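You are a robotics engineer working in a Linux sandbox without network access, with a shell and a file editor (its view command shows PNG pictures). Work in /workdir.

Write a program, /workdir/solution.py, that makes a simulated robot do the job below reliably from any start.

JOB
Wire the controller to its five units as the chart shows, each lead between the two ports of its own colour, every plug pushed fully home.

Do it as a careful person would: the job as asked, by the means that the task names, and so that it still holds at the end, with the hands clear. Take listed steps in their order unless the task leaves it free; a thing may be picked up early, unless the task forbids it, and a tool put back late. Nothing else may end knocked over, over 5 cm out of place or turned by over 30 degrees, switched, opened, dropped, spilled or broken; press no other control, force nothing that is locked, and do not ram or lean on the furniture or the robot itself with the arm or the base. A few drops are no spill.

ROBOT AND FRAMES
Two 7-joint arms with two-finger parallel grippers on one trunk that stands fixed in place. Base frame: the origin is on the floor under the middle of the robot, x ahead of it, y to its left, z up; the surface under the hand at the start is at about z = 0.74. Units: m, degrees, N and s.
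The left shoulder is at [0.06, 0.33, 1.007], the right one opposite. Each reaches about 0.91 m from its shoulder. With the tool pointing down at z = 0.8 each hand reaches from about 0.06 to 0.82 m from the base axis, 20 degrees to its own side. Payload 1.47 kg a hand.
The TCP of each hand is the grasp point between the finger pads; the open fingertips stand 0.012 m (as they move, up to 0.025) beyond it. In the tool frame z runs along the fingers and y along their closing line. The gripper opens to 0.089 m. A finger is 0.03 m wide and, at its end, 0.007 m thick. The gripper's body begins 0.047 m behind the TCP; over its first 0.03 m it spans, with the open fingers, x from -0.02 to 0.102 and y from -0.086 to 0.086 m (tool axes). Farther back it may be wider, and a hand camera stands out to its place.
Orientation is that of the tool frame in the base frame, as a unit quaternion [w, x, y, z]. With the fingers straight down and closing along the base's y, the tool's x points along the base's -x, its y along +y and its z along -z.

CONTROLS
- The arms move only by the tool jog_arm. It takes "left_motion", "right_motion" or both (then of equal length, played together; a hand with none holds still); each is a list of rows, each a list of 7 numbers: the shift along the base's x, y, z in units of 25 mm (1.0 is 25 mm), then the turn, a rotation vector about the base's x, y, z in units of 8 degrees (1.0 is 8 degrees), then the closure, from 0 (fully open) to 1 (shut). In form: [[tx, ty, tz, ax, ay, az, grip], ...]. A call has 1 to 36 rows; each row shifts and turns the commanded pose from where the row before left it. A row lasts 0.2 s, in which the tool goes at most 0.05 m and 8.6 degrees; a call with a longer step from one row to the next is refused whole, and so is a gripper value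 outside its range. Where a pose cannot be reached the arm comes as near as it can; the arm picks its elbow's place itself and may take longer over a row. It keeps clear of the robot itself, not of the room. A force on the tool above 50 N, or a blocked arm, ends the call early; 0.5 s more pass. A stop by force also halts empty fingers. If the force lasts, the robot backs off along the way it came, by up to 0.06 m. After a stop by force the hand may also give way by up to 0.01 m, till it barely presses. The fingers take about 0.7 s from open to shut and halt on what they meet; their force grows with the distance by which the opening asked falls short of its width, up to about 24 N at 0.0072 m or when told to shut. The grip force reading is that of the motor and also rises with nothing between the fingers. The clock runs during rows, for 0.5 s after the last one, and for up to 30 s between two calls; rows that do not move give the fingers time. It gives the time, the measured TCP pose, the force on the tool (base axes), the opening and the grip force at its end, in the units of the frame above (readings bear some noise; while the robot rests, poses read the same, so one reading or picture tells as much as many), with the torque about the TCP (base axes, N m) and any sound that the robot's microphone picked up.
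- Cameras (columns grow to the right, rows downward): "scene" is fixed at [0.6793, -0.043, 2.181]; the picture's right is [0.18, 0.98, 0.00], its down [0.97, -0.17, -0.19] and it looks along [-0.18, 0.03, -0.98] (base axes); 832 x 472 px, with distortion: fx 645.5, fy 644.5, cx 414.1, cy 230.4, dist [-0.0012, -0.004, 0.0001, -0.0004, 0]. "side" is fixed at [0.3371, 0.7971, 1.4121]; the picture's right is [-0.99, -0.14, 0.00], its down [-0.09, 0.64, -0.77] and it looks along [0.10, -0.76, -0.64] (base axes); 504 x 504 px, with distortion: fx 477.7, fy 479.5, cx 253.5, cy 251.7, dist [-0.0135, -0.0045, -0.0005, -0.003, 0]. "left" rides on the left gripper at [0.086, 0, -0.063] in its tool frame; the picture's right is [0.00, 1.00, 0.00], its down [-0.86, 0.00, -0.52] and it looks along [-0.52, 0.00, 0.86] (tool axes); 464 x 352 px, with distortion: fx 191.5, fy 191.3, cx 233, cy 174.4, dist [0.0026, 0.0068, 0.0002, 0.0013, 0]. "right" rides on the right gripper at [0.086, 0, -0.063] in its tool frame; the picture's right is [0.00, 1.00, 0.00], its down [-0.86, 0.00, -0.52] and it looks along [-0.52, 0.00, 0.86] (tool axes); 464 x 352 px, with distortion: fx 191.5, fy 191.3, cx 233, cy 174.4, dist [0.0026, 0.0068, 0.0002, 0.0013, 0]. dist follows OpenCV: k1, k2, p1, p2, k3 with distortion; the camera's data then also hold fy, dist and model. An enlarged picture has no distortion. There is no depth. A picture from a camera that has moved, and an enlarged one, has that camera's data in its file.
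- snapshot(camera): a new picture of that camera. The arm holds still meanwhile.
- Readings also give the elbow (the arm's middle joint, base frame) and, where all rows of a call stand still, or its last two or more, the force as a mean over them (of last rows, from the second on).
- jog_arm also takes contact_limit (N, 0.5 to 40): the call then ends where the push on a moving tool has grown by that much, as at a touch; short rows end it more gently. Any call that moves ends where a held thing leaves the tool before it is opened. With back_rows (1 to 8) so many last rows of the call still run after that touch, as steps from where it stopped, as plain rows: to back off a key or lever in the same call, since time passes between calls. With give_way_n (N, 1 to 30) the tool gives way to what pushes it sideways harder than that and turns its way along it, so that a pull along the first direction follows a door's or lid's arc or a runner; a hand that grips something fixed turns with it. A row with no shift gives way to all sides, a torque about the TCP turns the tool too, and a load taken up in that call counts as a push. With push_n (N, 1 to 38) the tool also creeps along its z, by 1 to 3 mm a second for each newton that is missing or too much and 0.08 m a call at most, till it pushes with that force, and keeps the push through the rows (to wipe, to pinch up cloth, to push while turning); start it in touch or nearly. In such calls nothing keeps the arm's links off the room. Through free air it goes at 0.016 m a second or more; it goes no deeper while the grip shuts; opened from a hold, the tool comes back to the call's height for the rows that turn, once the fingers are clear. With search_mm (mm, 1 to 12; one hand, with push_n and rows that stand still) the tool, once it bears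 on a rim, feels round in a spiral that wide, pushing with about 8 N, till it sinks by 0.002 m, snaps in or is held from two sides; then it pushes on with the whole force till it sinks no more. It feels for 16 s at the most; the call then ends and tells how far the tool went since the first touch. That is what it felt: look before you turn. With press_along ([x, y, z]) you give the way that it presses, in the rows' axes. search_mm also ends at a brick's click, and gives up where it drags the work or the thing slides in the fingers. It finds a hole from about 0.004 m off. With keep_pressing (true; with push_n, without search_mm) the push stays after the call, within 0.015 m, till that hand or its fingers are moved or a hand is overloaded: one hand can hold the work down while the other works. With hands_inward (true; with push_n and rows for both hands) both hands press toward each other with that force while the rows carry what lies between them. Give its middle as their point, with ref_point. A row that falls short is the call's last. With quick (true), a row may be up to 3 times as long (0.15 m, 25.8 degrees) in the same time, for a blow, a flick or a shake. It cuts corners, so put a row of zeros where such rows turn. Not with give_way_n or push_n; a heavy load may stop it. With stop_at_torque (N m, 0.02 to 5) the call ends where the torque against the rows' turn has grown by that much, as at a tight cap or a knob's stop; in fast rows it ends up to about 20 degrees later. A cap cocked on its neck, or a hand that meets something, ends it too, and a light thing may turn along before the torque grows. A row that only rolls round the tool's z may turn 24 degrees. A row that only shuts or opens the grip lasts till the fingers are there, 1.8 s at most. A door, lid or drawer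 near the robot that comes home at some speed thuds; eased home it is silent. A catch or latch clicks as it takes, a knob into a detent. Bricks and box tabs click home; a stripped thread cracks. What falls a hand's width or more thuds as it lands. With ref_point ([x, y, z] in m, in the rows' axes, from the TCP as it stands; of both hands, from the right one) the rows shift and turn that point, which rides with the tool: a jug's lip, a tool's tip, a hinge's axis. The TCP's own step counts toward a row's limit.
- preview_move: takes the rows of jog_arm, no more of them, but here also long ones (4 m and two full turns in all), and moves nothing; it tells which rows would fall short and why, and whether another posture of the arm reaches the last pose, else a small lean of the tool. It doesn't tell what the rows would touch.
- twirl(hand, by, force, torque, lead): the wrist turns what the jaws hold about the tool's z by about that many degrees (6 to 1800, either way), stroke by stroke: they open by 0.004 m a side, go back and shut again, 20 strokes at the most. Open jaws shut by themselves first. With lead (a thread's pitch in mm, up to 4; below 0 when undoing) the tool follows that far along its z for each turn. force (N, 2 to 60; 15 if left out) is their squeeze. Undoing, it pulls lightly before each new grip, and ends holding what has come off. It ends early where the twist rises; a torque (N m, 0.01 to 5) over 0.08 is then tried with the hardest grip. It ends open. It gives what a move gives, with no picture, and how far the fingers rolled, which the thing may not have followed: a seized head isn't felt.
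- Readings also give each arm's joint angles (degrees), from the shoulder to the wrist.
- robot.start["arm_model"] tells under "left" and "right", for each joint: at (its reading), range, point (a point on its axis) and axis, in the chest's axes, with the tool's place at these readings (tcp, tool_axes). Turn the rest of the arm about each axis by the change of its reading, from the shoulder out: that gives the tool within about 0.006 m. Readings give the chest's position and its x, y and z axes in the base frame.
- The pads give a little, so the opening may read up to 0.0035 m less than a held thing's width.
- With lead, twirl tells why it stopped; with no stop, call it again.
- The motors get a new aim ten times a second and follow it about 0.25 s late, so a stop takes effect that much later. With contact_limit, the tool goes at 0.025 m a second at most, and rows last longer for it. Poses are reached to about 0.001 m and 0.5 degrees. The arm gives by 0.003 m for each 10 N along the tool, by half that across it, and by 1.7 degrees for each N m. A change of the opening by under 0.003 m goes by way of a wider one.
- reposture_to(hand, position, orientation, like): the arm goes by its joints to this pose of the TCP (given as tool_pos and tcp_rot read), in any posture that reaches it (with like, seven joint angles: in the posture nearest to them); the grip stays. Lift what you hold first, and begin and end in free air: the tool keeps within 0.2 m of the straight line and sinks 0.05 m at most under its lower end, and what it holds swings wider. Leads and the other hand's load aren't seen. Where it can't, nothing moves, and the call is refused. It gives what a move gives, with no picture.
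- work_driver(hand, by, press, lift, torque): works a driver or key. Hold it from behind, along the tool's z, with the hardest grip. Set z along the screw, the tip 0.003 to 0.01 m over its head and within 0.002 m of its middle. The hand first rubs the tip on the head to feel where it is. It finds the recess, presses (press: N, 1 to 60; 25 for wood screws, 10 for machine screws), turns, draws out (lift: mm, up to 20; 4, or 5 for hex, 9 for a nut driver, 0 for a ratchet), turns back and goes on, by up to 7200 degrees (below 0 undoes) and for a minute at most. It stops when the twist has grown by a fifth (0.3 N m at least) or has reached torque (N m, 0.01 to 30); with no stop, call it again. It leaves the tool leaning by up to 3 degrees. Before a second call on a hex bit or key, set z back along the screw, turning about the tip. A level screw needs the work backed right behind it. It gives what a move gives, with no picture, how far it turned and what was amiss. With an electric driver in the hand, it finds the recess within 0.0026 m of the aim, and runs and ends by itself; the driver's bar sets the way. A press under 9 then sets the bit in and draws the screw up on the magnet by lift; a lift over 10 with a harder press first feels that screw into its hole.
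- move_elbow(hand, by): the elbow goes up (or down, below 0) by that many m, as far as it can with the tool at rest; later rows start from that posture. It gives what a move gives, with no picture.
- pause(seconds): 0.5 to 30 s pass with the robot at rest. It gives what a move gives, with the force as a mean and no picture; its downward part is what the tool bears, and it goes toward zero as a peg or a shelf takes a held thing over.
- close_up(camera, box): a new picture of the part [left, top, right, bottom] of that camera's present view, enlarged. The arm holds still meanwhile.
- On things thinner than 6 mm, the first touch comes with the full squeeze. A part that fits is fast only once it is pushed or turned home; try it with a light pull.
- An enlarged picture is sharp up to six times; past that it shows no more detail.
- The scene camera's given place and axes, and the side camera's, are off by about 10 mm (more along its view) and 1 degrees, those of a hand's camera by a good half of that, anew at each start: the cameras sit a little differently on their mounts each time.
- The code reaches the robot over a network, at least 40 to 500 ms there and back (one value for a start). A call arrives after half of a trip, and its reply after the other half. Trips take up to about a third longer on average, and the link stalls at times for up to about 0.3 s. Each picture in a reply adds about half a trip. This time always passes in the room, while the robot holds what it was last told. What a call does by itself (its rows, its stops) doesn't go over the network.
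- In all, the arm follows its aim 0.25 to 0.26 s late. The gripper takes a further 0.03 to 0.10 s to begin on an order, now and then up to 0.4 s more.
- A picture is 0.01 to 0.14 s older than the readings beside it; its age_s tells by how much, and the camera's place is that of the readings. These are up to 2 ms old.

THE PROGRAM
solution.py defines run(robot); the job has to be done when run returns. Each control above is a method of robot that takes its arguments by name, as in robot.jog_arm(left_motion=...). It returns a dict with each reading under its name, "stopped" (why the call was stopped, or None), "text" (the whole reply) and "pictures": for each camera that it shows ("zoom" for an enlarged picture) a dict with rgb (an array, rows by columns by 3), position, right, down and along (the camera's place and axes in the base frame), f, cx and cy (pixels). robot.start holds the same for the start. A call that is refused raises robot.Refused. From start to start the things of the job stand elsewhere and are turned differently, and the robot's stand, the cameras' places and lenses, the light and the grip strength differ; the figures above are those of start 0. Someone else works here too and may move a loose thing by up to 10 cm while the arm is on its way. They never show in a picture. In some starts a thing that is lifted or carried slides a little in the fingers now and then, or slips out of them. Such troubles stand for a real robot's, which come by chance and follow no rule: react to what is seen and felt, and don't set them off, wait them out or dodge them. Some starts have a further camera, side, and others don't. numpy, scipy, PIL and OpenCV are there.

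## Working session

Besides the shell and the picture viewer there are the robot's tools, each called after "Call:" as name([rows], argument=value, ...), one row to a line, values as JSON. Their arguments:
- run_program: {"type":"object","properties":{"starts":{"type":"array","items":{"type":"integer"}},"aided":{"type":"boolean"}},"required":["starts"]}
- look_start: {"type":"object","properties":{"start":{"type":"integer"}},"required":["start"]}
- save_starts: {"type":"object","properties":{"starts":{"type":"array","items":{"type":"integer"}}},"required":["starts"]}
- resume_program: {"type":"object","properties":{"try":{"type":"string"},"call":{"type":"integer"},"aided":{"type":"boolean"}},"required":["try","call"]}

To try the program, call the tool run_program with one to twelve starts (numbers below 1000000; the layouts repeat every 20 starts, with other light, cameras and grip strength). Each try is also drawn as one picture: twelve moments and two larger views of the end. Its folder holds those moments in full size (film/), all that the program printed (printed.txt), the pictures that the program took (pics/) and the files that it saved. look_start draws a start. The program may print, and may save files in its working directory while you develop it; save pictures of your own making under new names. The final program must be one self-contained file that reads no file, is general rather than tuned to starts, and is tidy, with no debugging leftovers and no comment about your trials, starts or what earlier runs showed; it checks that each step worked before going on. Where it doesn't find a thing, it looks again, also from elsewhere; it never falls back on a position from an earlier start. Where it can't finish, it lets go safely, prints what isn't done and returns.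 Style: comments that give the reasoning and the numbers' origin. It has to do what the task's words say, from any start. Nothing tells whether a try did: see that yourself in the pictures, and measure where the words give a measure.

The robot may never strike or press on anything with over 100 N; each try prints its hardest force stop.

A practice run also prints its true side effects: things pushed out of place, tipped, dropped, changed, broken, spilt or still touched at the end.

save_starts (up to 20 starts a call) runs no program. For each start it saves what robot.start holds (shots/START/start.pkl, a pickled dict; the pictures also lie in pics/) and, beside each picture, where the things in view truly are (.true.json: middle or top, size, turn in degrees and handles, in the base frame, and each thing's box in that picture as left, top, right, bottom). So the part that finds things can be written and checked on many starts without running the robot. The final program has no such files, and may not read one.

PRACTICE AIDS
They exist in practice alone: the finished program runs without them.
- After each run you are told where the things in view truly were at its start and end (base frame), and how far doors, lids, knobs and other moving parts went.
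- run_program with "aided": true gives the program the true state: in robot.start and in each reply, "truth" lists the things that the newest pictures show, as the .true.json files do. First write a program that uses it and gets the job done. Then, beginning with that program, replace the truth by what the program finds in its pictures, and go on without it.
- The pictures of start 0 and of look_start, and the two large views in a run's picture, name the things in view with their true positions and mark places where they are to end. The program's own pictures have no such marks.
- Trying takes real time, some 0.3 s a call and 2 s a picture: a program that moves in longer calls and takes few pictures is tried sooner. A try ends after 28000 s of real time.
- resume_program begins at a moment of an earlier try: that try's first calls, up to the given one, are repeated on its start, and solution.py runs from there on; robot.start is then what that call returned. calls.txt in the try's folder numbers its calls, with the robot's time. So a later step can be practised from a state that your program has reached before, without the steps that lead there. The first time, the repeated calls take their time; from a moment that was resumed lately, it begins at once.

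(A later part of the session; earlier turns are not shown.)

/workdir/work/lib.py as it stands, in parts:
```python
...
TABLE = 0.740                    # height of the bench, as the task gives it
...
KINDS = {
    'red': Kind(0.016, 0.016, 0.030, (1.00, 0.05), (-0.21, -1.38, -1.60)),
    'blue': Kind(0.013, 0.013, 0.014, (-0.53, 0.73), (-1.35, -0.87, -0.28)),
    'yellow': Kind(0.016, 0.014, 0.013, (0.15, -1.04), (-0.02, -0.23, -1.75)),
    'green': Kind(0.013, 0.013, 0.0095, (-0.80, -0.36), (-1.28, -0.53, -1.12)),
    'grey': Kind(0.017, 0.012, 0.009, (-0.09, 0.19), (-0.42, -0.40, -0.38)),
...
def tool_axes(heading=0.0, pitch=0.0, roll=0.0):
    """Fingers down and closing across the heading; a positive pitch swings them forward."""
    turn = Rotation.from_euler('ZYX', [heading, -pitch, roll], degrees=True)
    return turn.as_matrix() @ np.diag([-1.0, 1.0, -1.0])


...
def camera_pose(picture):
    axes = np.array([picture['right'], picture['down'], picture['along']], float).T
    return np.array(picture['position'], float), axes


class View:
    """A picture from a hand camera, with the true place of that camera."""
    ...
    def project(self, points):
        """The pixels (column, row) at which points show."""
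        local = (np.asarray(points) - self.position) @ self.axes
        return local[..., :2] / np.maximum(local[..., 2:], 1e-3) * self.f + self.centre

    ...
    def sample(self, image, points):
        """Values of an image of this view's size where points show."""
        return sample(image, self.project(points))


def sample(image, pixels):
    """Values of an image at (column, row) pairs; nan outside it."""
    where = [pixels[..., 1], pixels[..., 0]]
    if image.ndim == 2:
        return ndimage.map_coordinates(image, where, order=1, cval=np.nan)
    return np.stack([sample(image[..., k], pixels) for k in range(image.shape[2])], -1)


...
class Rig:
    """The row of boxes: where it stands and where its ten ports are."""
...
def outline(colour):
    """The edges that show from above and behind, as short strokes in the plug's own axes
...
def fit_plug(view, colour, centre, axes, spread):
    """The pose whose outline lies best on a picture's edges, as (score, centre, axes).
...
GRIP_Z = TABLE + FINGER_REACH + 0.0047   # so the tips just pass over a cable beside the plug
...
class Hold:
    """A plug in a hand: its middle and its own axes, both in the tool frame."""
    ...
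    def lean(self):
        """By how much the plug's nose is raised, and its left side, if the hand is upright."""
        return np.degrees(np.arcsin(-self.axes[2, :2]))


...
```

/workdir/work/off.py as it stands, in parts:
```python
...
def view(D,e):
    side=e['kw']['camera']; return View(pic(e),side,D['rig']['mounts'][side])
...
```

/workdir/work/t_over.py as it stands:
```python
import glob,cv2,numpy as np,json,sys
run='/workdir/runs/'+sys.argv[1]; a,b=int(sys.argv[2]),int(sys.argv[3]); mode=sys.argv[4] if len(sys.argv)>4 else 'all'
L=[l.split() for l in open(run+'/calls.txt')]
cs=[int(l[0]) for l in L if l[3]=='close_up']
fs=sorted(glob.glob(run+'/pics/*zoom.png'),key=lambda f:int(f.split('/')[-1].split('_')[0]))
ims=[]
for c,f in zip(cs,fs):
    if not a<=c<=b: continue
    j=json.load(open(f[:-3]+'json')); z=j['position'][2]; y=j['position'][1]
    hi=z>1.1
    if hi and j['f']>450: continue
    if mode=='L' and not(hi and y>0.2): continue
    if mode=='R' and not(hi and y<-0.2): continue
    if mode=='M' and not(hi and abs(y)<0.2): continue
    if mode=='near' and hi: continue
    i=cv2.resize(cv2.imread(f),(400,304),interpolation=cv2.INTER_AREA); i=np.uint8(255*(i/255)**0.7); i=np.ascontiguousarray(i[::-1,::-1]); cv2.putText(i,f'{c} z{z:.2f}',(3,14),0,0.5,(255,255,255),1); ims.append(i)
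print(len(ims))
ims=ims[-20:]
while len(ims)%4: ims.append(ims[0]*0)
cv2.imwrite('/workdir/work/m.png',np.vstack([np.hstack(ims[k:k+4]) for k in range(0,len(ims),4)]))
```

View /workdir/work/m.png

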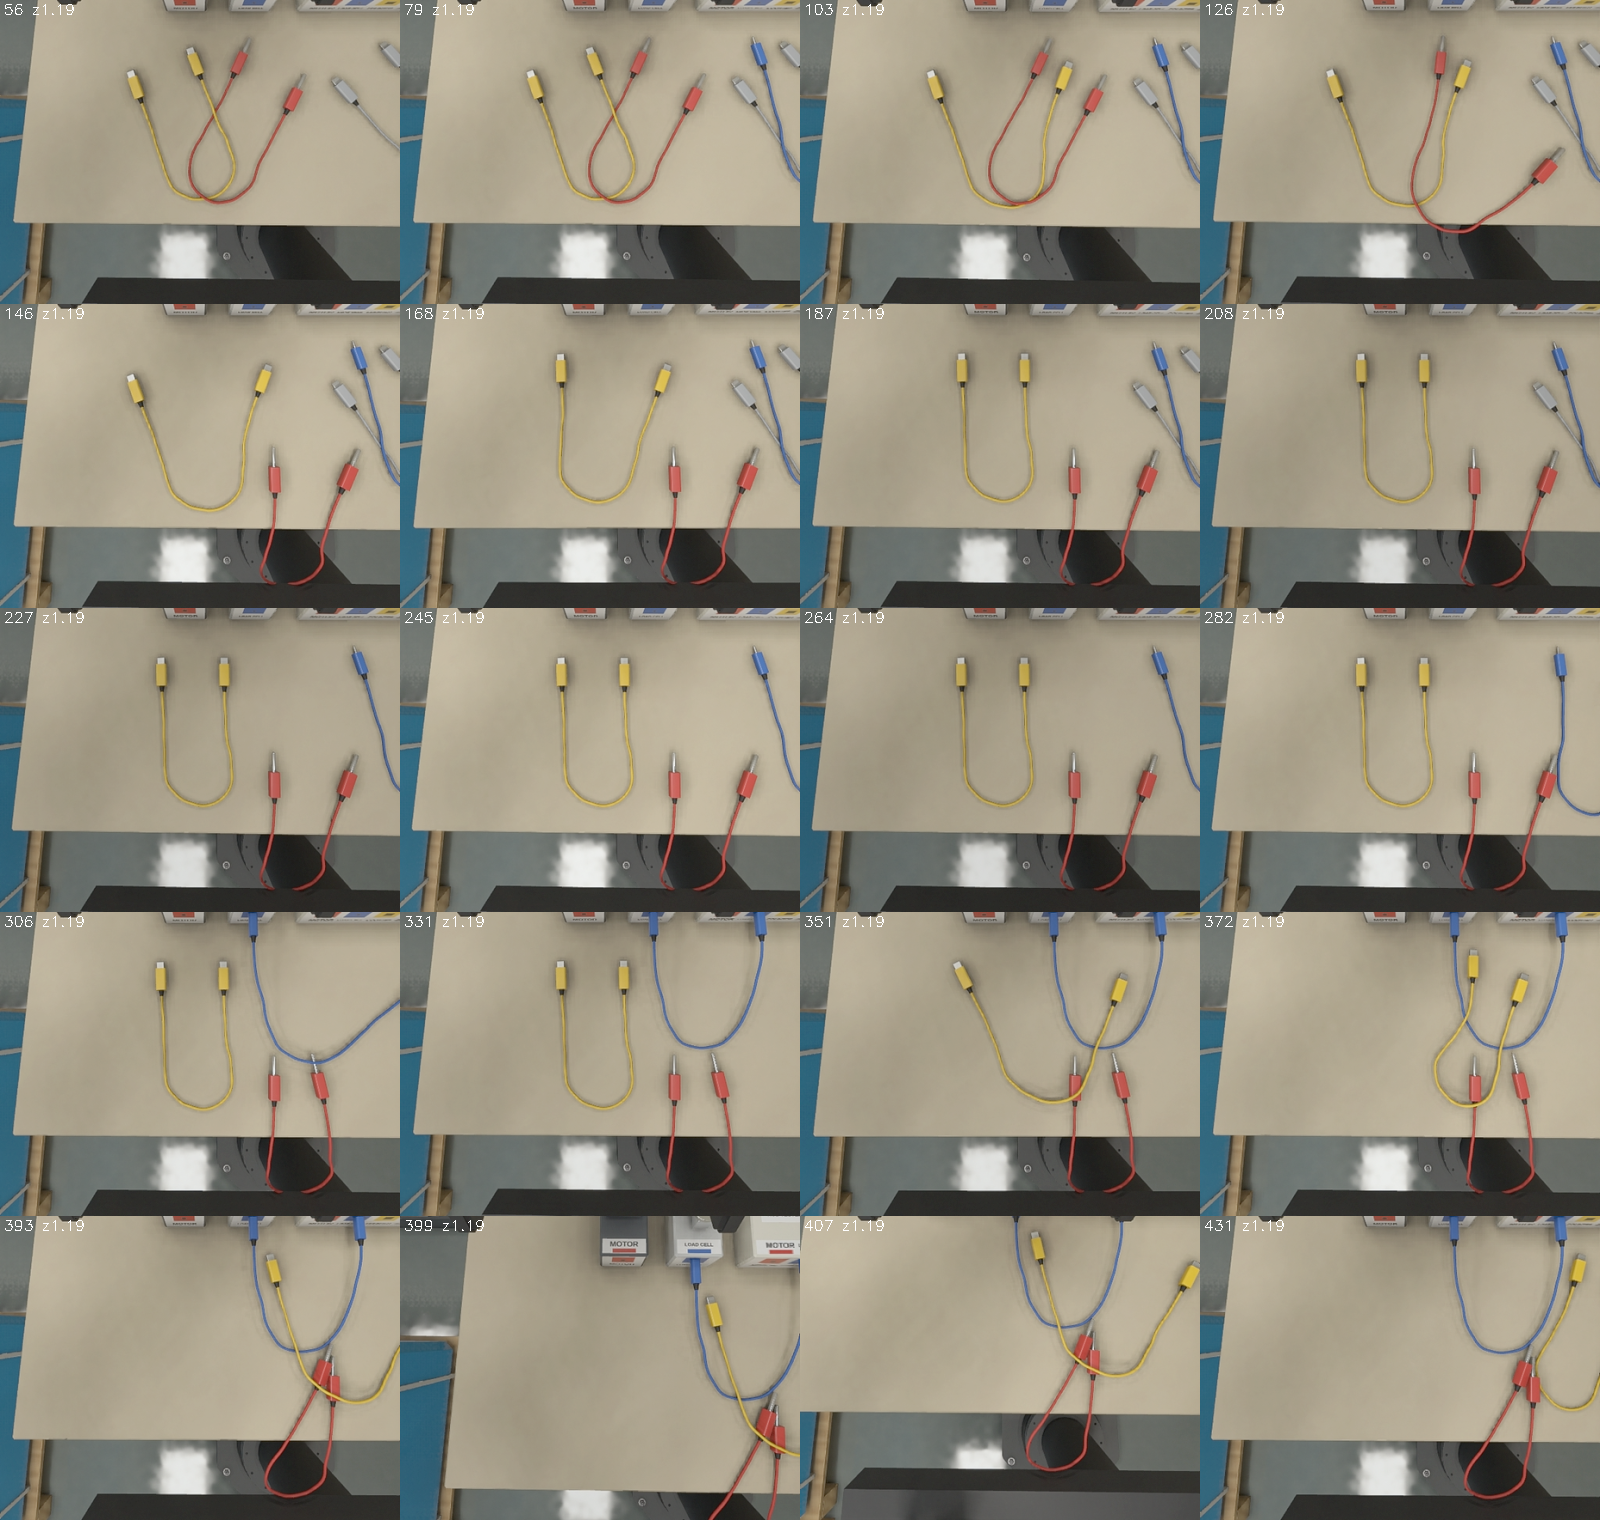

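```bash
cd /workdir; python3 - <<'E'
import cv2,numpy as np
a=cv2.imread('runs/021_start139/film/00_0s.png'); print(a.shape)
h,w=a.shape[:2]
c=a[int(h*0.08):int(h*0.62),int(w*0.15):int(w*0.62)]
cv2.imwrite('work/m.png',cv2.resize(c,None,fx=3,fy=3,interpolation=cv2.INTER_CUBIC))
E
```

```text
(400, 640, 3)
```

View /workdir/work/m.png

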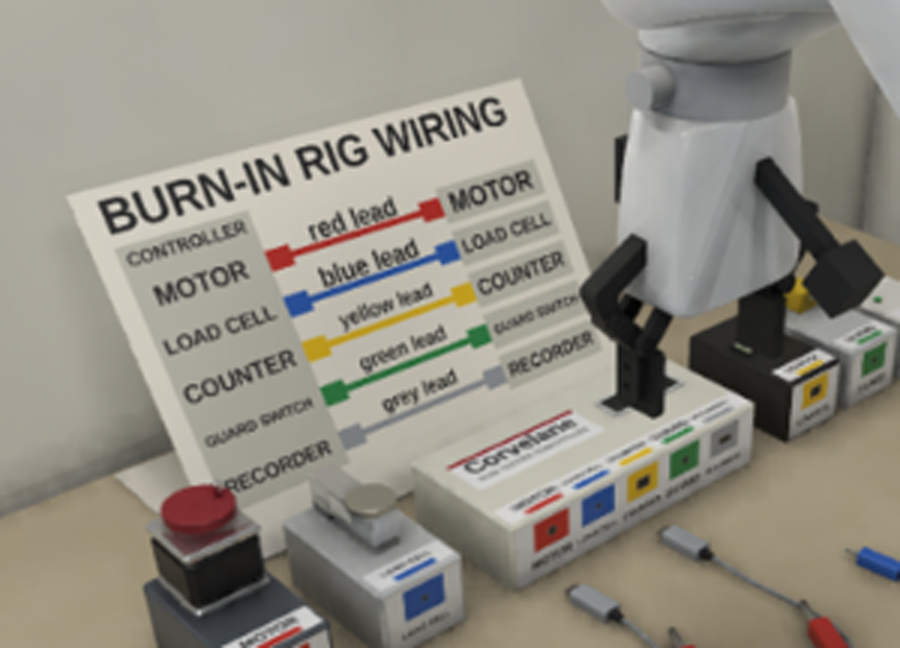

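```bash
cd /workdir
cat > work/t_seq.py <<'E'
import sys,re
for run in sys.argv[1:]:
    L=[l.split() for l in open(f'/workdir/runs/{run}/calls.txt')]
    s=''.join({'jog_arm':'j','close_up':'C','reposture_to':'R','move_elbow':'e'}.get(l[3],'?') for l in L)
    print(run,len(s))
    starts=[m.start() for m in re.finditer(r'(?<!C)CCjC',s)]+[len(s)]
    print('  ',' '.join(f'{a+1}:'+re.sub(r'j+',lambda m:str(len(m[0])),s[a+4:b]) for a,b in zip(starts,starts[1:])))
E
python3 work/t_seq.py 020_start102 020_start104 021_start115
```

```text
020_start102 540
   56:CC2C5C7 78:1C5C7 97:C1C4C7 116:1C5C7 135:C1C5C7 155:1C4C3C5C1 177:1C5C3C5C1 200:C1C4C7 219:1C4C3C7C1 243:1C4C3C7C1C1 269:CCC1C4C7 290:1C4C3C5C1 312:C2C5C7 333:2C5C7 353:1C4C3C5C1 375:2C5C3C6C1 400:2C4C3C6C1 424:2C5C3C5C1 448:2C4C7 467:1C4C3C6C1R 491:2C4C3C6C4C1C1C1C1C1C2C1C1C1C3
020_start104 771
   55:C1 61:5C7 78:2C5C7 98:1 103:6C7 121:2C5C7 141:1 146:7C7 165:2C5C3C8C1 192:2C5C3C7C1 218:1 223:6C7 241:2C5C3C6C1 266:2C5C3C5C1 290:1 295:6C7 313:1C1C7C7 336:1C6C7 356:1C6C7 376:1C4C7 394:1C4C7 412:1C5C7 431:1C6C7 451:2C7C7 473:1C4C3C6C1 496:2C5C3C7C1C1 524:1C6C7 544:1C5C3C5C1 567:1C5C3C5C1 590:2C4C7 609:2C5C3C8C1 636:1C5C7 655:2C5C7R 676:1C6C7 696:1C6C3C6C1 721:1C4C3C8C4C1C1C1C1C2C1C1C1C1C3
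021_start115 643
   55:C1 61:5C7 78:2C4C7 97:C1 103:5C3C7C1 126:2C5C3C8C1 153:C1 159:4C7 175:1C5C7 194:1 199:4C7 215:1C5C7 234:2C7C3C6C1 261:1C5C3C6C1 285:1C5C7 304:1C5C3C5C1 327:1C5C3C5C1 350:1C7C7 371:1C5C3C7C1C1 398:2C7C7R 421:1C7C3C5C1 446:1C5C3C6C1 470:2C6C7 491:2C5C7 511:2C5C7 531:2C5C7 551:1C5C7 570:2C5C3C5C1 594:1C6C3C5C4C1C1C1C1C1C2C1C1C1C3
```

```bash
cd /workdir; python3 work/t_over.py 020_start102 246 264 near; cp work/m.png work/a.png; python3 work/t_over.py 020_start104 499 519 near; cp work/m.png work/b.png; python3 work/t_over.py 021_start115 374 393 near; python3 -c "
import cv2,numpy as np
cv2.imwrite('work/m.png',np.vstack([cv2.imread(f'work/{n}.png')[:304] for n in 'abm']))"
```

```text
3
3
3
```

View /workdir/work/m.png

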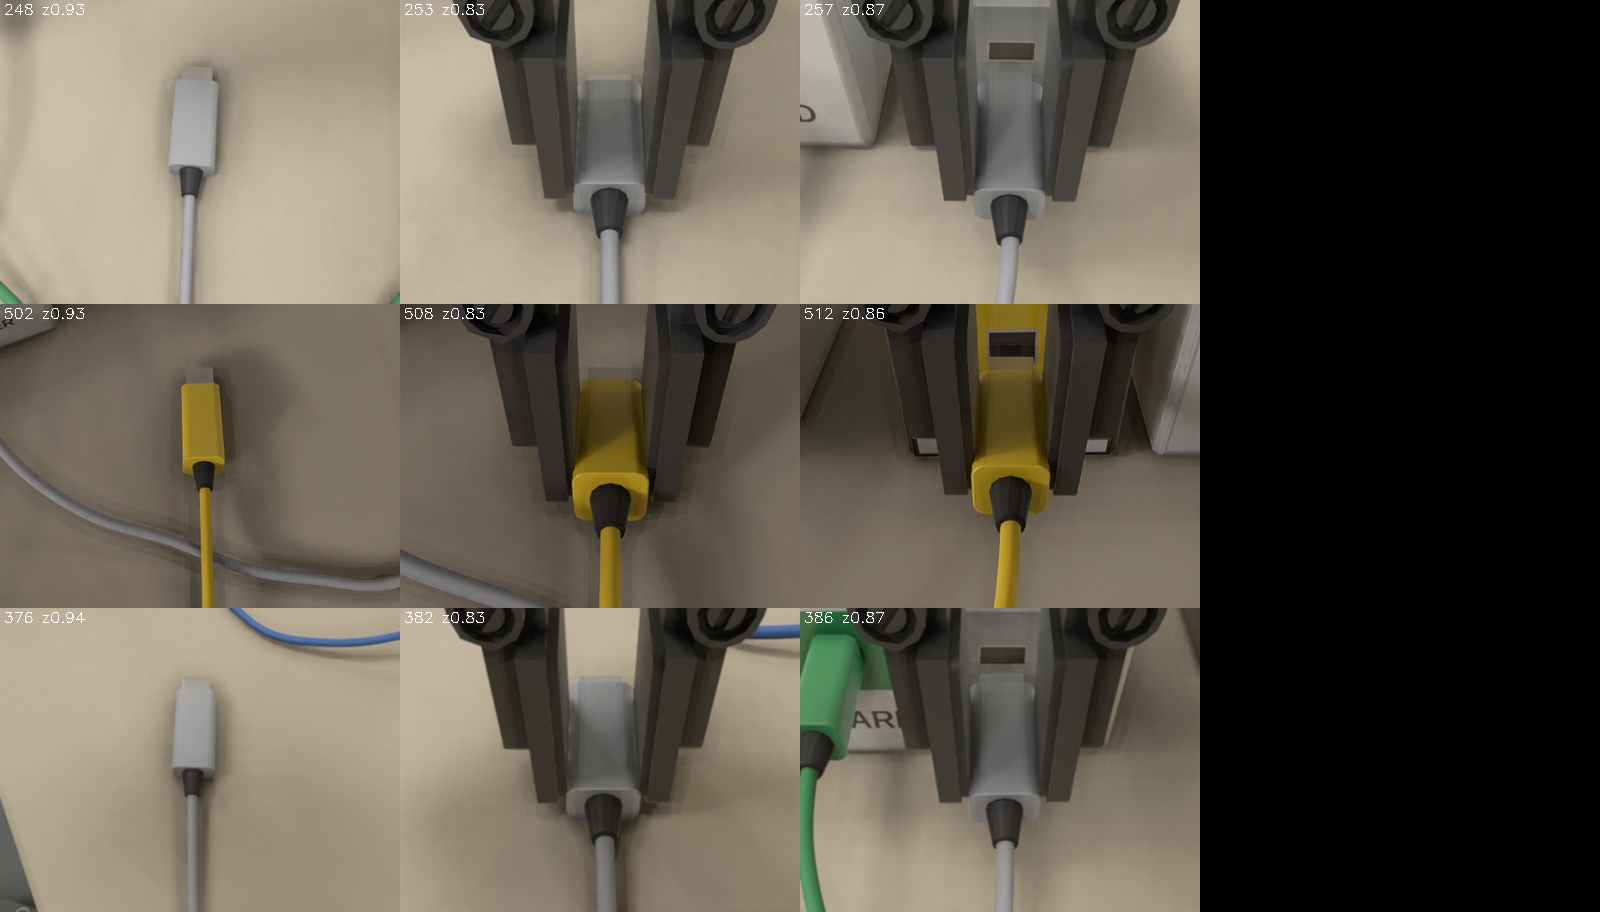

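```bash
cd /workdir/work; cat > t_refit.py <<'E'
import sys,glob,json,numpy as np,cv2
from lib import *
import lib
def pictures(run):
    run='/workdir/runs/'+run
    L=[l.split() for l in open(run+'/calls.txt')]
    cs=[int(l[0]) for l in L if l[3]=='close_up']
    fs=sorted(glob.glob(run+'/pics/*zoom.png'),key=lambda f:int(f.split('/')[-1].split('_')[0]))
    return dict(zip(cs,fs))
def load(f):
    j=json.load(open(f[:-3]+'json')); j['rgb']=cv2.imread(f)[...,::-1].copy(); return j
class Stub:
    def __init__(s,side,it): s.side,s.sign,s.it,s.mount_error=side,1 if side=='left' else -1,it,np.zeros(6)
    def move(s,*a,**k): pass
    face=park=move
    def look(s,*a,**k): return View(load(next(s.it)),s.side,s.mount_error)
def survey(run):
    P=pictures(run); it=iter(P.values()); hands=[Stub('left',it),Stub('right',it)]
    rig=Rig(); rig.survey(hands); return P,hands,rig
def mount(run,side):
    j=json.load(open(f'/workdir/start0/pics/000_{side}.json'))
    p,a=camera_pose(j); tp=np.array({'left':[0.4147, 0.2051, 1.036],'right':[0.4292, -0.1729, 1.0109]}[side]); ta=tool_axes()
    return ta.T@(p-tp),ta.T@a
if __name__=='__main__':
  for run,colour,calls in (('020_start102','grey',(253,257)),('020_start104','yellow',(508,512)),('021_start115','grey',(382,386))):
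    P,hands,rig=survey(run); h=hands[1]; mp,ma=mount(run,'right'); kind=KINDS[colour]
    hold=Hold(colour,np.array([-0.003,0,GRIP_Z-TABLE-kind.height/2]),tool_axes())
    for c,slack in zip(calls,(0.002,0.0003)):
        pic=load(P[c]); v=View(pic,'right',h.mount_error)
        # an enlarged picture keeps the camera's axes
        p,a=camera_pose(pic); ta=a@ma.T; tp=p-ta@mp
        centre,axes=tp+ta@hold.centre,ta@hold.axes
        e=fit_plug(v,colour,centre,axes,[slack,0.0005,0.0002,1,0.4,0.3]); f=fit_plug(v,colour,centre,axes,[0.005,0.001,0.004,12,12,2])
        for n,(s,ce,ax) in (('exp',e),('free',f)):
            H=Hold(colour,(ce-tp)@ta,ta.T@ax); print(run,c,n,round(s,3),(H.centre*1000).round(1),H.lean().round(1))
        s,ce,ax=f if f[0]>1.15*e[0] else e
        hold.centre,hold.axes=(ce-tp)@ta,ta.T@ax
E
python3 t_refit.py
```

```text
020_start102 253 exp 0.416 [-3.4  0.3 24.2] [-0.7 -0.5]
020_start102 253 free 0.439 [-5.   0.1 25.8] [-0.1  0.2]
020_start102 257 exp 0.353 [-2.8  0.1 24.4] [ 0.5 -0.3]
020_start102 257 free 0.434 [-5.8  0.  22.9] [15.8 -0.2]
020_start104 508 exp 0.404 [-4.6  0.9 22.6] [ 0.4 -0.1]
020_start104 508 free 0.558 [ 0.5  0.8 20.2] [-6.9 -0.7]
020_start104 512 exp 0.526 [ 0.6  0.6 20.1] [-7.   0.1]
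020_start104 512 free 0.496 [ 0.2  1.1 14.3] [ 9.1 -1.1]
021_start115 382 exp 0.39 [-2.9  0.2 24. ] [0.4 0.7]
021_start115 382 free 0.401 [-4.4  0.4 25.3] [1.4 0.9]
021_start115 386 exp 0.328 [-2.1  0.3 24.3] [1.2 0.5]
021_start115 386 free 0.413 [-3.9  0.2 22.7] [12.3 -0.5]
```

```bash
cd /workdir/work; cat > t_refit2.py <<'E'
from t_refit import *
rows=[]
for run,colour,calls in (('020_start102','grey',(253,257)),('020_start104','yellow',(508,512)),('021_start115','grey',(382,386))):
    P,hands,rig=survey(run); h=hands[1]; mp,ma=mount(run,'right'); kind=KINDS[colour]
    hold=Hold(colour,np.array([-0.003,0,GRIP_Z-TABLE-kind.height/2]),tool_axes()); row=[]
    for c,slack in zip(calls,(0.002,0.0003)):
        pic=load(P[c]); v=View(pic,'right',h.mount_error)
        p,a=camera_pose(pic); ta=a@ma.T; tp=p-ta@mp
        centre,axes=tp+ta@hold.centre,ta@hold.axes
        e=fit_plug(v,colour,centre,axes,[slack,0.0005,0.0002,1,0.4,0.3]); f=fit_plug(v,colour,centre,axes,[0.005,0.001,0.004,12,12,2])
        for k,(s,ce,ax) in enumerate((e,e,f)):
            im=cv2.resize(np.uint8(255*(pic['rgb'][...,::-1]/255)**0.7),None,fx=2,fy=2,interpolation=cv2.INTER_CUBIC)
            if k:
              for st in outline(colour)[0]:
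                q=(v.project(ce+st@ax.T)*2+0.5).round().astype(int); cv2.line(im,tuple(q[0]),tuple(q[1]),(0,0,255) if k==2 else (0,255,0),1)
            row.append(im[::-1,::-1][90:600,350:610])
        s,ce,ax=f if f[0]>1.15*e[0] else e
        hold.centre,hold.axes=(ce-tp)@ta,ta.T@ax
    rows.append(np.hstack(row))
cv2.imwrite('m.png',np.vstack(rows))
E
python3 t_refit2.py
```

```text
(no output)
```

View /workdir/work/m.png

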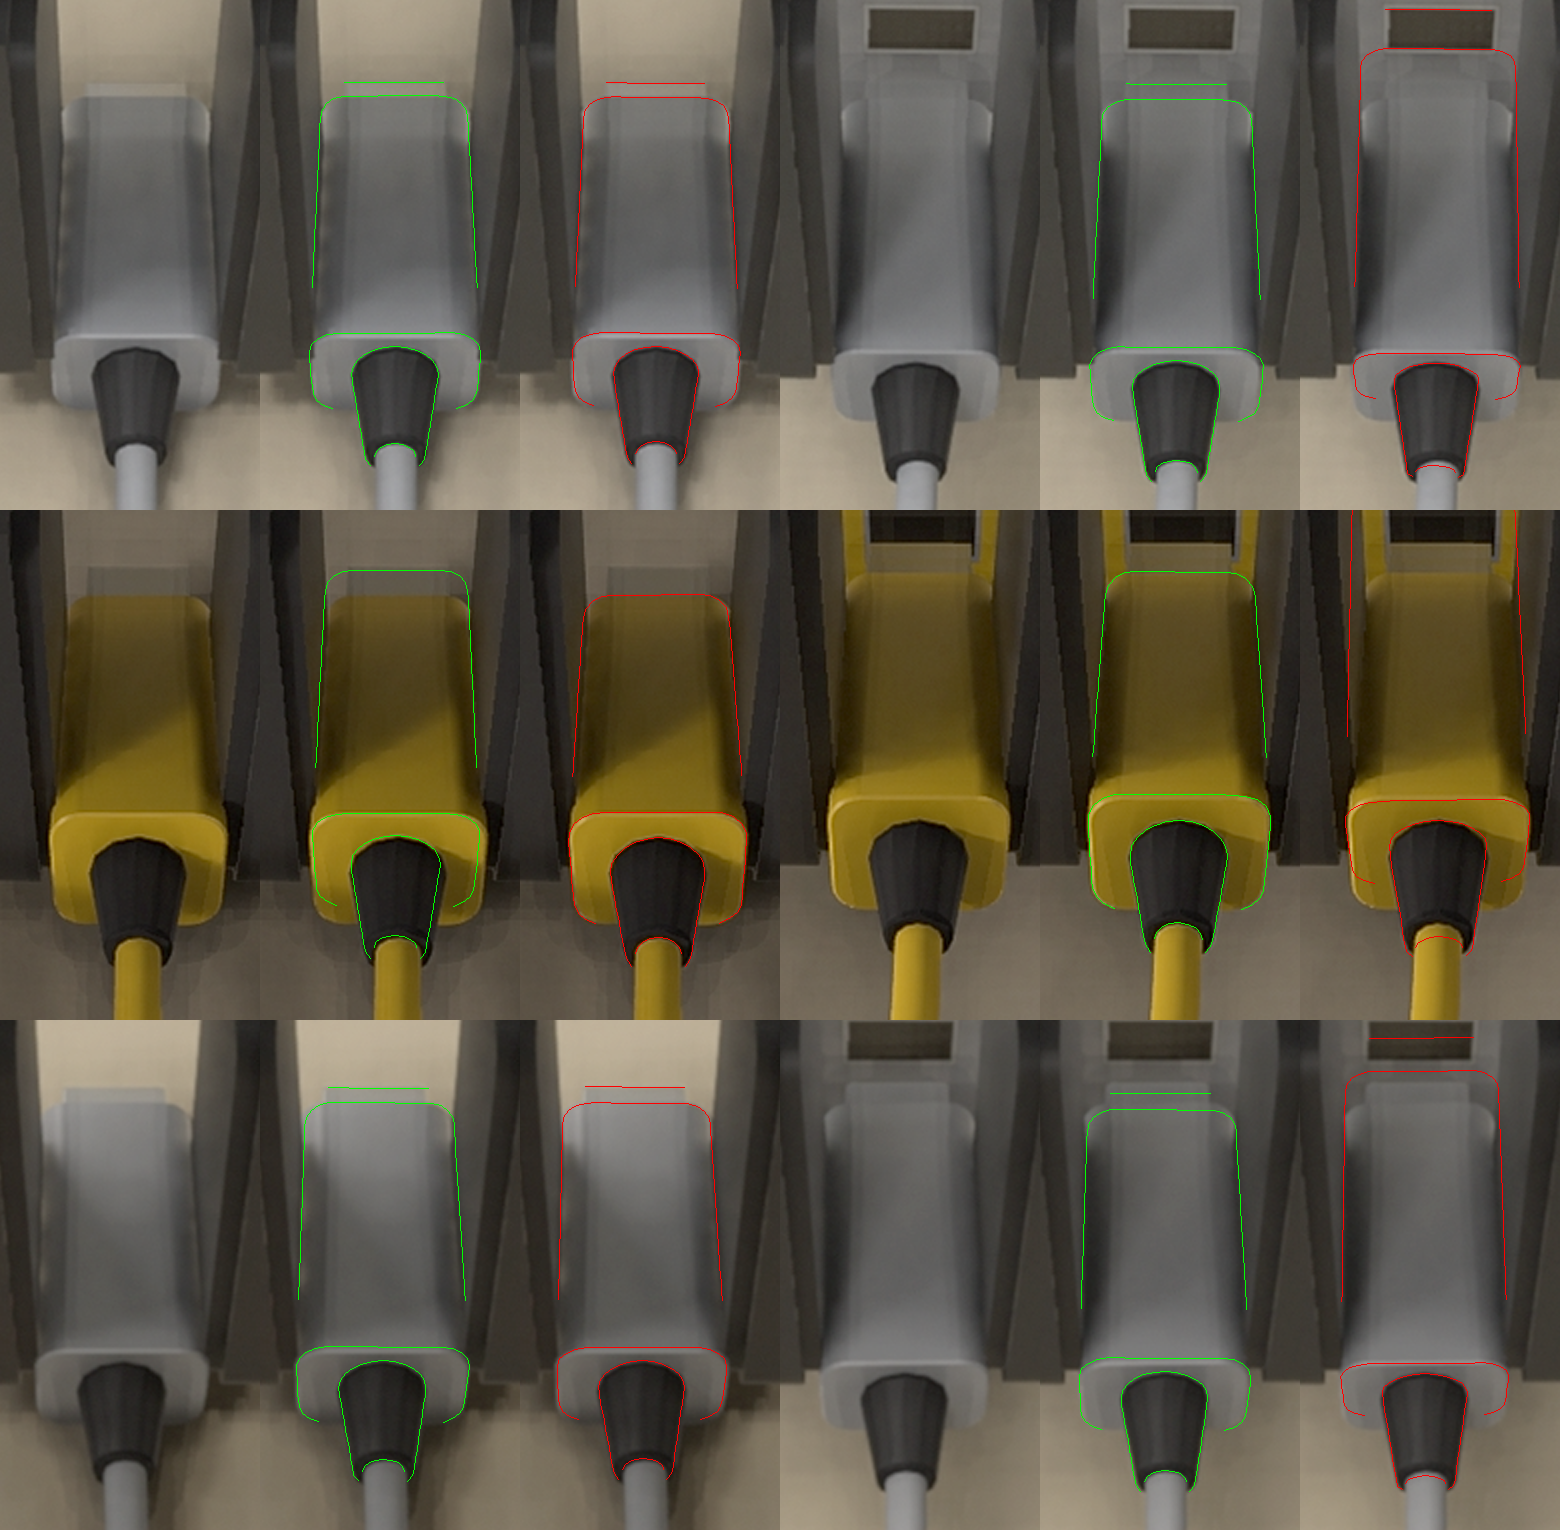

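```bash
cd /workdir/work; nproc; cat > t_refit3.py <<'E'
from t_refit import *
import pickle,os
from multiprocessing import Pool
def which(v,centre,axes):
    pts=centre+np.array([[a,0,0.006] for a in np.linspace(-0.014,0.01,8)])@axes.T
    l=np.nanmedian(v.sample(v.log,pts),0); ch=np.array([l[0]-l[1],l[2]-l[1]])
    ref={'red':(1.2,-0.1),'blue':(-0.45,0.55),'yellow':(0.25,-1.3),'green':(-0.7,-0.55),'grey':(0,0)}
    return min(ref,key=lambda k:np.linalg.norm(ch-ref[k]))
def one(run):
    P,hands,rig=survey(run); out=[]; hold=None
    for c,f in P.items():
        if c<56: continue
        j=json.load(open(f[:-3]+'json')); z=j['position'][2]
        if z>0.89: hold=None; continue
        pic=load(f); p,a=camera_pose(pic)
        # which hand: its fingers are the same, so go by the last high view's focal length
        best=None
        for h in hands:
            mp,ma=mount(run,h.side); ta=a@ma.T; tp=p-ta@mp; v=View(pic,h.side,h.mount_error)
            if hold is not None and hold.side!=h.side: continue
            if hold is None:
                if z>0.845: continue
                colour=which(v,tp+ta@np.array([-0.003,0,0.023]),ta@tool_axes())
                H=Hold(colour,np.array([-0.003,0,GRIP_Z-TABLE-KINDS[colour].height/2]),tool_axes()); slack=0.002
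            else: H=hold; colour=H.colour; slack=0.0003
            centre,axes=tp+ta@H.centre,ta@H.axes
            e=fit_plug(v,colour,centre,axes,[slack,0.0005,0.0002,1,0.4,0.3])
            if best is None or e[0]>best[0][0]: best=e,h,v,ta,tp,colour,centre,axes,slack
        if best is None: continue
        e,h,v,ta,tp,colour,centre,axes,slack=best
        fr=fit_plug(v,colour,centre,axes,[0.005,0.001,0.004,12,12,2])
        s,ce,ax=fr if fr[0]>1.15*e[0] else e
        hold=Hold(colour,(ce-tp)@ta,ta.T@ax); hold.side=h.side
        port=min(rig.ports,key=lambda q:np.linalg.norm(q.centre-centre))
        out.append(dict(run=run,call=c,file=f,side=h.side,mount=h.mount_error,colour=colour,centre=centre,axes=axes,slack=slack,e=e,f=fr,ta=ta,tp=tp,port=(port.centre,port.heading)))
    return out
if __name__=='__main__':
    cv2.setNumThreads(1)
    runs=[os.path.basename(r) for r in sorted(glob.glob('../runs/02[01]_*'))]
    with Pool(os.cpu_count()) as p: R=sum(p.map(one,runs,1),[])
    pickle.dump(R,open('exam.pkl','wb')); print(len(R))
E
time OMP_NUM_THREADS=1 python3 t_refit3.py
```

```text
2
Still running in the background as job /tmp/bash_jobs.1000/ef9d4da6411d (pid 7946).
```

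```bash
cd /workdir/work; J=/tmp/bash_jobs.1000/ef9d4da6411d; cat $J/stdout $J/stderr $J/rc 2>&1; ls -la exam.pkl; pgrep -af t_refit3; cmp ../solution.py solution_020.py && echo same
```

```text
2
cat: /tmp/bash_jobs.1000/ef9d4da6411d/rc: No such file or directory
samels: cannot access 'exam.pkl': No such file or directory
```

```bash
cd /workdir/work; cat /tmp/bash_jobs.1000/ef9d4da6411d/stdout; cat > t_refit4.py <<'E'
from t_refit import *
import pickle
R=pickle.load(open('exam.pkl','rb'))
for colour in KINDS:
  for name,sl in (('grip',0.002),('port',0.0003)):
    X=[r for r in R if r['colour']==colour and r['slack']==sl]
    q=np.array([r['f'][0]/r['e'][0] for r in X]); e=np.array([r['e'][0] for r in X])
    print(colour,name,len(X),'exp',np.percentile(e,[0,10,50]).round(2),'ratio',np.percentile(q,[50,75,90,100]).round(2),'free',(q>1.15).sum())
for r in R:
    q=r['f'][0]/r['e'][0]
    if r['slack']<0.001 and q>1.09:
        d=(r['f'][1]-r['e'][1])@r['e'][2]*1000; t=Rotation.from_matrix(r['e'][2].T@r['f'][2]).as_rotvec(degrees=True)
        print(r['run'][-3:],r['call'],r['colour'],round(r['e'][0],2),round(q,2),d.round(1),t.round(1))
E
python3 t_refit4.py
```

```text
2
808
red grip 82 exp [0.32 0.49 0.52] ratio [1.02 1.03 1.06 1.58] free 2
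red port 49 exp [0.47 0.51 0.55] ratio [1.   1.01 1.01 1.11] free 0
blue grip 113 exp [0.35 0.45 0.49] ratio [1.02 1.03 1.05 1.27] free 4
blue port 50 exp [0.37 0.47 0.52] ratio [1.01 1.01 1.02 1.36] free 1
yellow grip 181 exp [0.4  0.5  0.53] ratio [1.02 1.03 1.06 1.38] free 9
yellow port 49 exp [0.43 0.5  0.53] ratio [1.   1.01 1.03 1.4 ] free 1
green grip 79 exp [0.33 0.43 0.48] ratio [1.01 1.03 1.06 1.37] free 4
green port 48 exp [0.46 0.49 0.52] ratio [1.   1.01 1.02 1.08] free 0
grey grip 106 exp [0.16 0.38 0.43] ratio [1.02 1.04 1.09 2.11] free 7
grey port 51 exp [0.33 0.38 0.43] ratio [1.01 1.03 1.07 1.26] free 2
102 257 grey 0.35 1.23 [ 3.  -0.1  1.4] [  0.1 -15.3  -0.1]
102 481 blue 0.37 1.36 [ 0.5 -0.  -0.9] [-0.2 -4.1  0.1]
103 600 grey 0.39 1.1 [ 1.3 -0.   2.7] [  0.4 -12.4  -0.5]
106 376 yellow 0.43 1.4 [-2.  -0.   0.9] [ 0.3 -2.5  0.2]
115 386 grey 0.33 1.26 [ 1.8 -0.   1.5] [ -1.  -11.1   0.1]
118 492 grey 0.37 1.13 [-0.2 -0.5  0.9] [10.8 -1.7 -1.2]
132 112 red 0.47 1.11 [ 0.8 -0.  -0.7] [-0.1 -1.5 -0.1]
132 431 yellow 0.53 1.1 [-0.7 -0.1  0.8] [ 0.8 -0.1 -0.1]
```

```bash
cd /workdir/work; cat > t_refit5.py <<'E'
from t_refit import *
import pickle
R=pickle.load(open('exam.pkl','rb'))
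def parts(view,colour,c0,a0,centre,axes):
    strokes,black=outline(colour)
    mm=view.f*0.001/np.linalg.norm(c0-view.position)
    image=np.exp(view.log-np.nanmean(view.sample(view.log,c0+strokes[:,0]@a0.T)))
    reach=mm*0.25; blurred=cv2.GaussianBlur(image,(0,0),max(0.6*reach,1.0))
    ends=view.project(centre+strokes@axes.T); across=(ends[:,1]-ends[:,0])[...,::-1]*[1,-1]
    across*=reach/np.linalg.norm(across,axis=-1,keepdims=True)
    inner,outer=(np.nan_to_num(sample(blurred,ends.mean(1)+s*across)) for s in (1,-1))
    con=np.where(black,(outer-inner).sum(-1)/math.sqrt(3),np.linalg.norm(outer-inner,axis=-1))
    s=con/(abs(con)+0.6); rear=strokes[:,:,0].mean(1)<-0.017
    return s.mean(),s[rear].mean(),s[black].mean()
for r in R:
    q=r['f'][0]/r['e'][0]
    if q>1.09:
        v=View(load(r['file']),r['side'],r['mount'])
        pe,pf=(np.array(parts(v,r['colour'],r['centre'],r['axes'],*r[k][1:])) for k in 'ef')
        d=(r['f'][1]-r['e'][1])@r['e'][2]*1000; t=Rotation.from_matrix(r['e'][2].T@r['f'][2]).as_rotvec(degrees=True)
        print(r['run'][-3:],r['call'],r['colour'],'port' if r['slack']<0.001 else 'grip',round(r['e'][0],2),round(q,2),'rear',round(pf[1]/pe[1],2),'boot',round(pf[2]/pe[2],2),d.round(1),t.round(0))
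E
python3 t_refit5.py
```

```text
102 257 grey port 0.35 1.23 rear 0.94 boot 0.91 [ 3.  -0.1  1.4] [  0. -15.  -0.]
102 481 blue port 0.37 1.36 rear 1.48 boot 1.61 [ 0.5 -0.  -0.9] [-0. -4.  0.]
103 193 red grip 0.33 1.45 rear 1.35 boot 0.92 [-3.   0.1  2.8] [25.  2. -1.]
103 525 yellow grip 0.48 1.22 rear 1.2 boot 1.1 [-2.8 -0.2  1.5] [-1.  5.  0.]
103 551 grey grip 0.45 1.1 rear 1.08 boot 1.12 [-0.8 -0.1  0.9] [-0.  2.  0.]
103 600 grey port 0.39 1.1 rear 0.92 boot 0.93 [ 1.3 -0.   2.7] [  0. -12.  -1.]
104 508 yellow grip 0.4 1.38 rear 1.44 boot 1.39 [-5.2 -0.1  2.5] [-1.  7.  0.]
104 601 yellow grip 0.43 1.32 rear 1.37 boot 1.3 [-4.8 -0.   2. ] [-0.  7.  0.]
105 285 yellow grip 0.52 1.09 rear 1.04 boot 1.08 [ 0.1 -0.  -0.2] [ 0.  2. -0.]
106 372 yellow grip 0.55 1.11 rear 1.09 boot 1.05 [-1.6  0.   1.2] [1. 2. 0.]
106 376 yellow port 0.43 1.4 rear 1.69 boot 2.16 [-2.  -0.   0.9] [ 0. -2.  0.]
107 216 green grip 0.36 1.18 rear 1.16 boot 0.96 [-3.7  0.2  3.2] [23.  2. -0.]
109 353 yellow grip 0.53 1.11 rear 1.01 boot 1.0 [-0.2  0.  -0.1] [-0.  1.  0.]
109 536 grey grip 0.33 1.3 rear 1.23 boot 0.97 [-2.8 -0.5  2.6] [23.  2. -1.]
110 394 yellow grip 0.42 1.3 rear 1.49 boot 1.28 [-4.9  0.1  2.2] [-0.  7. -0.]
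111 404 yellow grip 0.45 1.22 rear 1.18 boot 1.13 [-2.4  0.2  1.9] [-1.  3.  0.]
112 498 grey grip 0.36 1.2 rear 1.18 boot 1.02 [-2.6  0.2  2.5] [13.  1.  1.]
113 200 grey grip 0.39 1.1 rear 1.04 boot 1.04 [-1.1 -0.   1.3] [-1.  0.  0.]
114 540 blue grip 0.41 1.1 rear 1.09 boot 1.09 [-0.7 -0.   0.5] [-0.  2. -0.]
115 386 grey port 0.33 1.26 rear 0.97 boot 0.97 [ 1.8 -0.   1.5] [ -1. -11.   0.]
116 487 green grip 0.4 1.11 rear 1.11 boot 1.08 [-1.7  0.   1.4] [-1.  2.  0.]
118 488 grey grip 0.4 1.14 rear 1.12 boot 0.99 [-0.4  0.2 -0.1] [13.  2.  0.]
118 492 grey port 0.37 1.13 rear 1.07 boot 0.97 [-0.2 -0.5  0.9] [11. -2. -1.]
119 72 blue grip 0.37 1.24 rear 1.17 boot 1.15 [-2.9  0.   4.4] [-2. -1. -0.]
119 93 blue grip 0.36 1.27 rear 1.21 boot 1.21 [-3.3 -0.   5.1] [-1. -1. -0.]
119 117 green grip 0.33 1.37 rear 1.26 boot 1.18 [-3.9 -0.1  5.4] [-1.  0. -0.]
119 139 green grip 0.35 1.31 rear 1.2 boot 1.22 [-3.7 -0.   4.9] [-0.  0. -0.]
119 162 green grip 0.33 1.28 rear 1.14 boot 1.12 [-3.  -0.1  4.5] [-1. -1. -0.]
119 190 grey grip 0.3 1.24 rear 1.19 boot 1.21 [-3.4  0.2  4.9] [ 0. -0.  0.]
119 233 grey grip 0.33 1.27 rear 1.25 boot 1.25 [-4.4 -0.1  5.7] [ 1.  1. -0.]
119 339 yellow grip 0.42 1.18 rear 1.11 boot 1.17 [-3.7 -0.1  5. ] [ 2. -0. -0.]
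119 446 blue grip 0.35 1.24 rear 1.19 boot 1.23 [-4.1 -0.1  5.5] [ 1.  0. -0.]
123 206 red grip 0.32 1.58 rear 1.48 boot 1.2 [-3.1  0.6  2.6] [16.  2.  1.]
123 228 red grip 0.5 1.1 rear 1.0 boot 1.0 [ 0.3  0.2 -0.3] [ 0. -0.  0.]
123 334 blue grip 0.41 1.22 rear 0.96 boot 1.06 [ 1.2  0.8 -1.1] [-7. -1.  2.]
123 488 yellow grip 0.53 1.15 rear 1.12 boot 1.13 [-2.5  0.   2. ] [-0.  2.  1.]
123 575 yellow grip 0.43 1.22 rear 1.22 boot 1.1 [-2.7 -0.1  1.4] [0. 5. 0.]
123 599 grey grip 0.39 1.11 rear 1.1 boot 1.12 [-1.  -0.1  1. ] [-0.  2.  0.]
130 144 grey grip 0.16 2.11 rear 2.97 boot 32.32 [-8.1 -0.1 -2. ] [ 1. -1. -0.]
130 162 grey grip 0.4 1.19 rear 1.14 boot 1.05 [-3.  -0.   1.9] [0. 4. 0.]
130 391 yellow grip 0.43 1.27 rear 1.21 boot 1.09 [-4.   0.2  2.2] [-1.  6.  1.]
132 112 red port 0.47 1.11 rear 1.04 boot 1.02 [ 0.8 -0.  -0.7] [-0. -2. -0.]
132 431 yellow port 0.53 1.1 rear 1.01 boot 1.03 [-0.7 -0.1  0.8] [ 1. -0. -0.]
132 523 grey grip 0.34 1.46 rear 1.47 boot 1.2 [-3.5  0.4  3.1] [18.  1.  1.]
```

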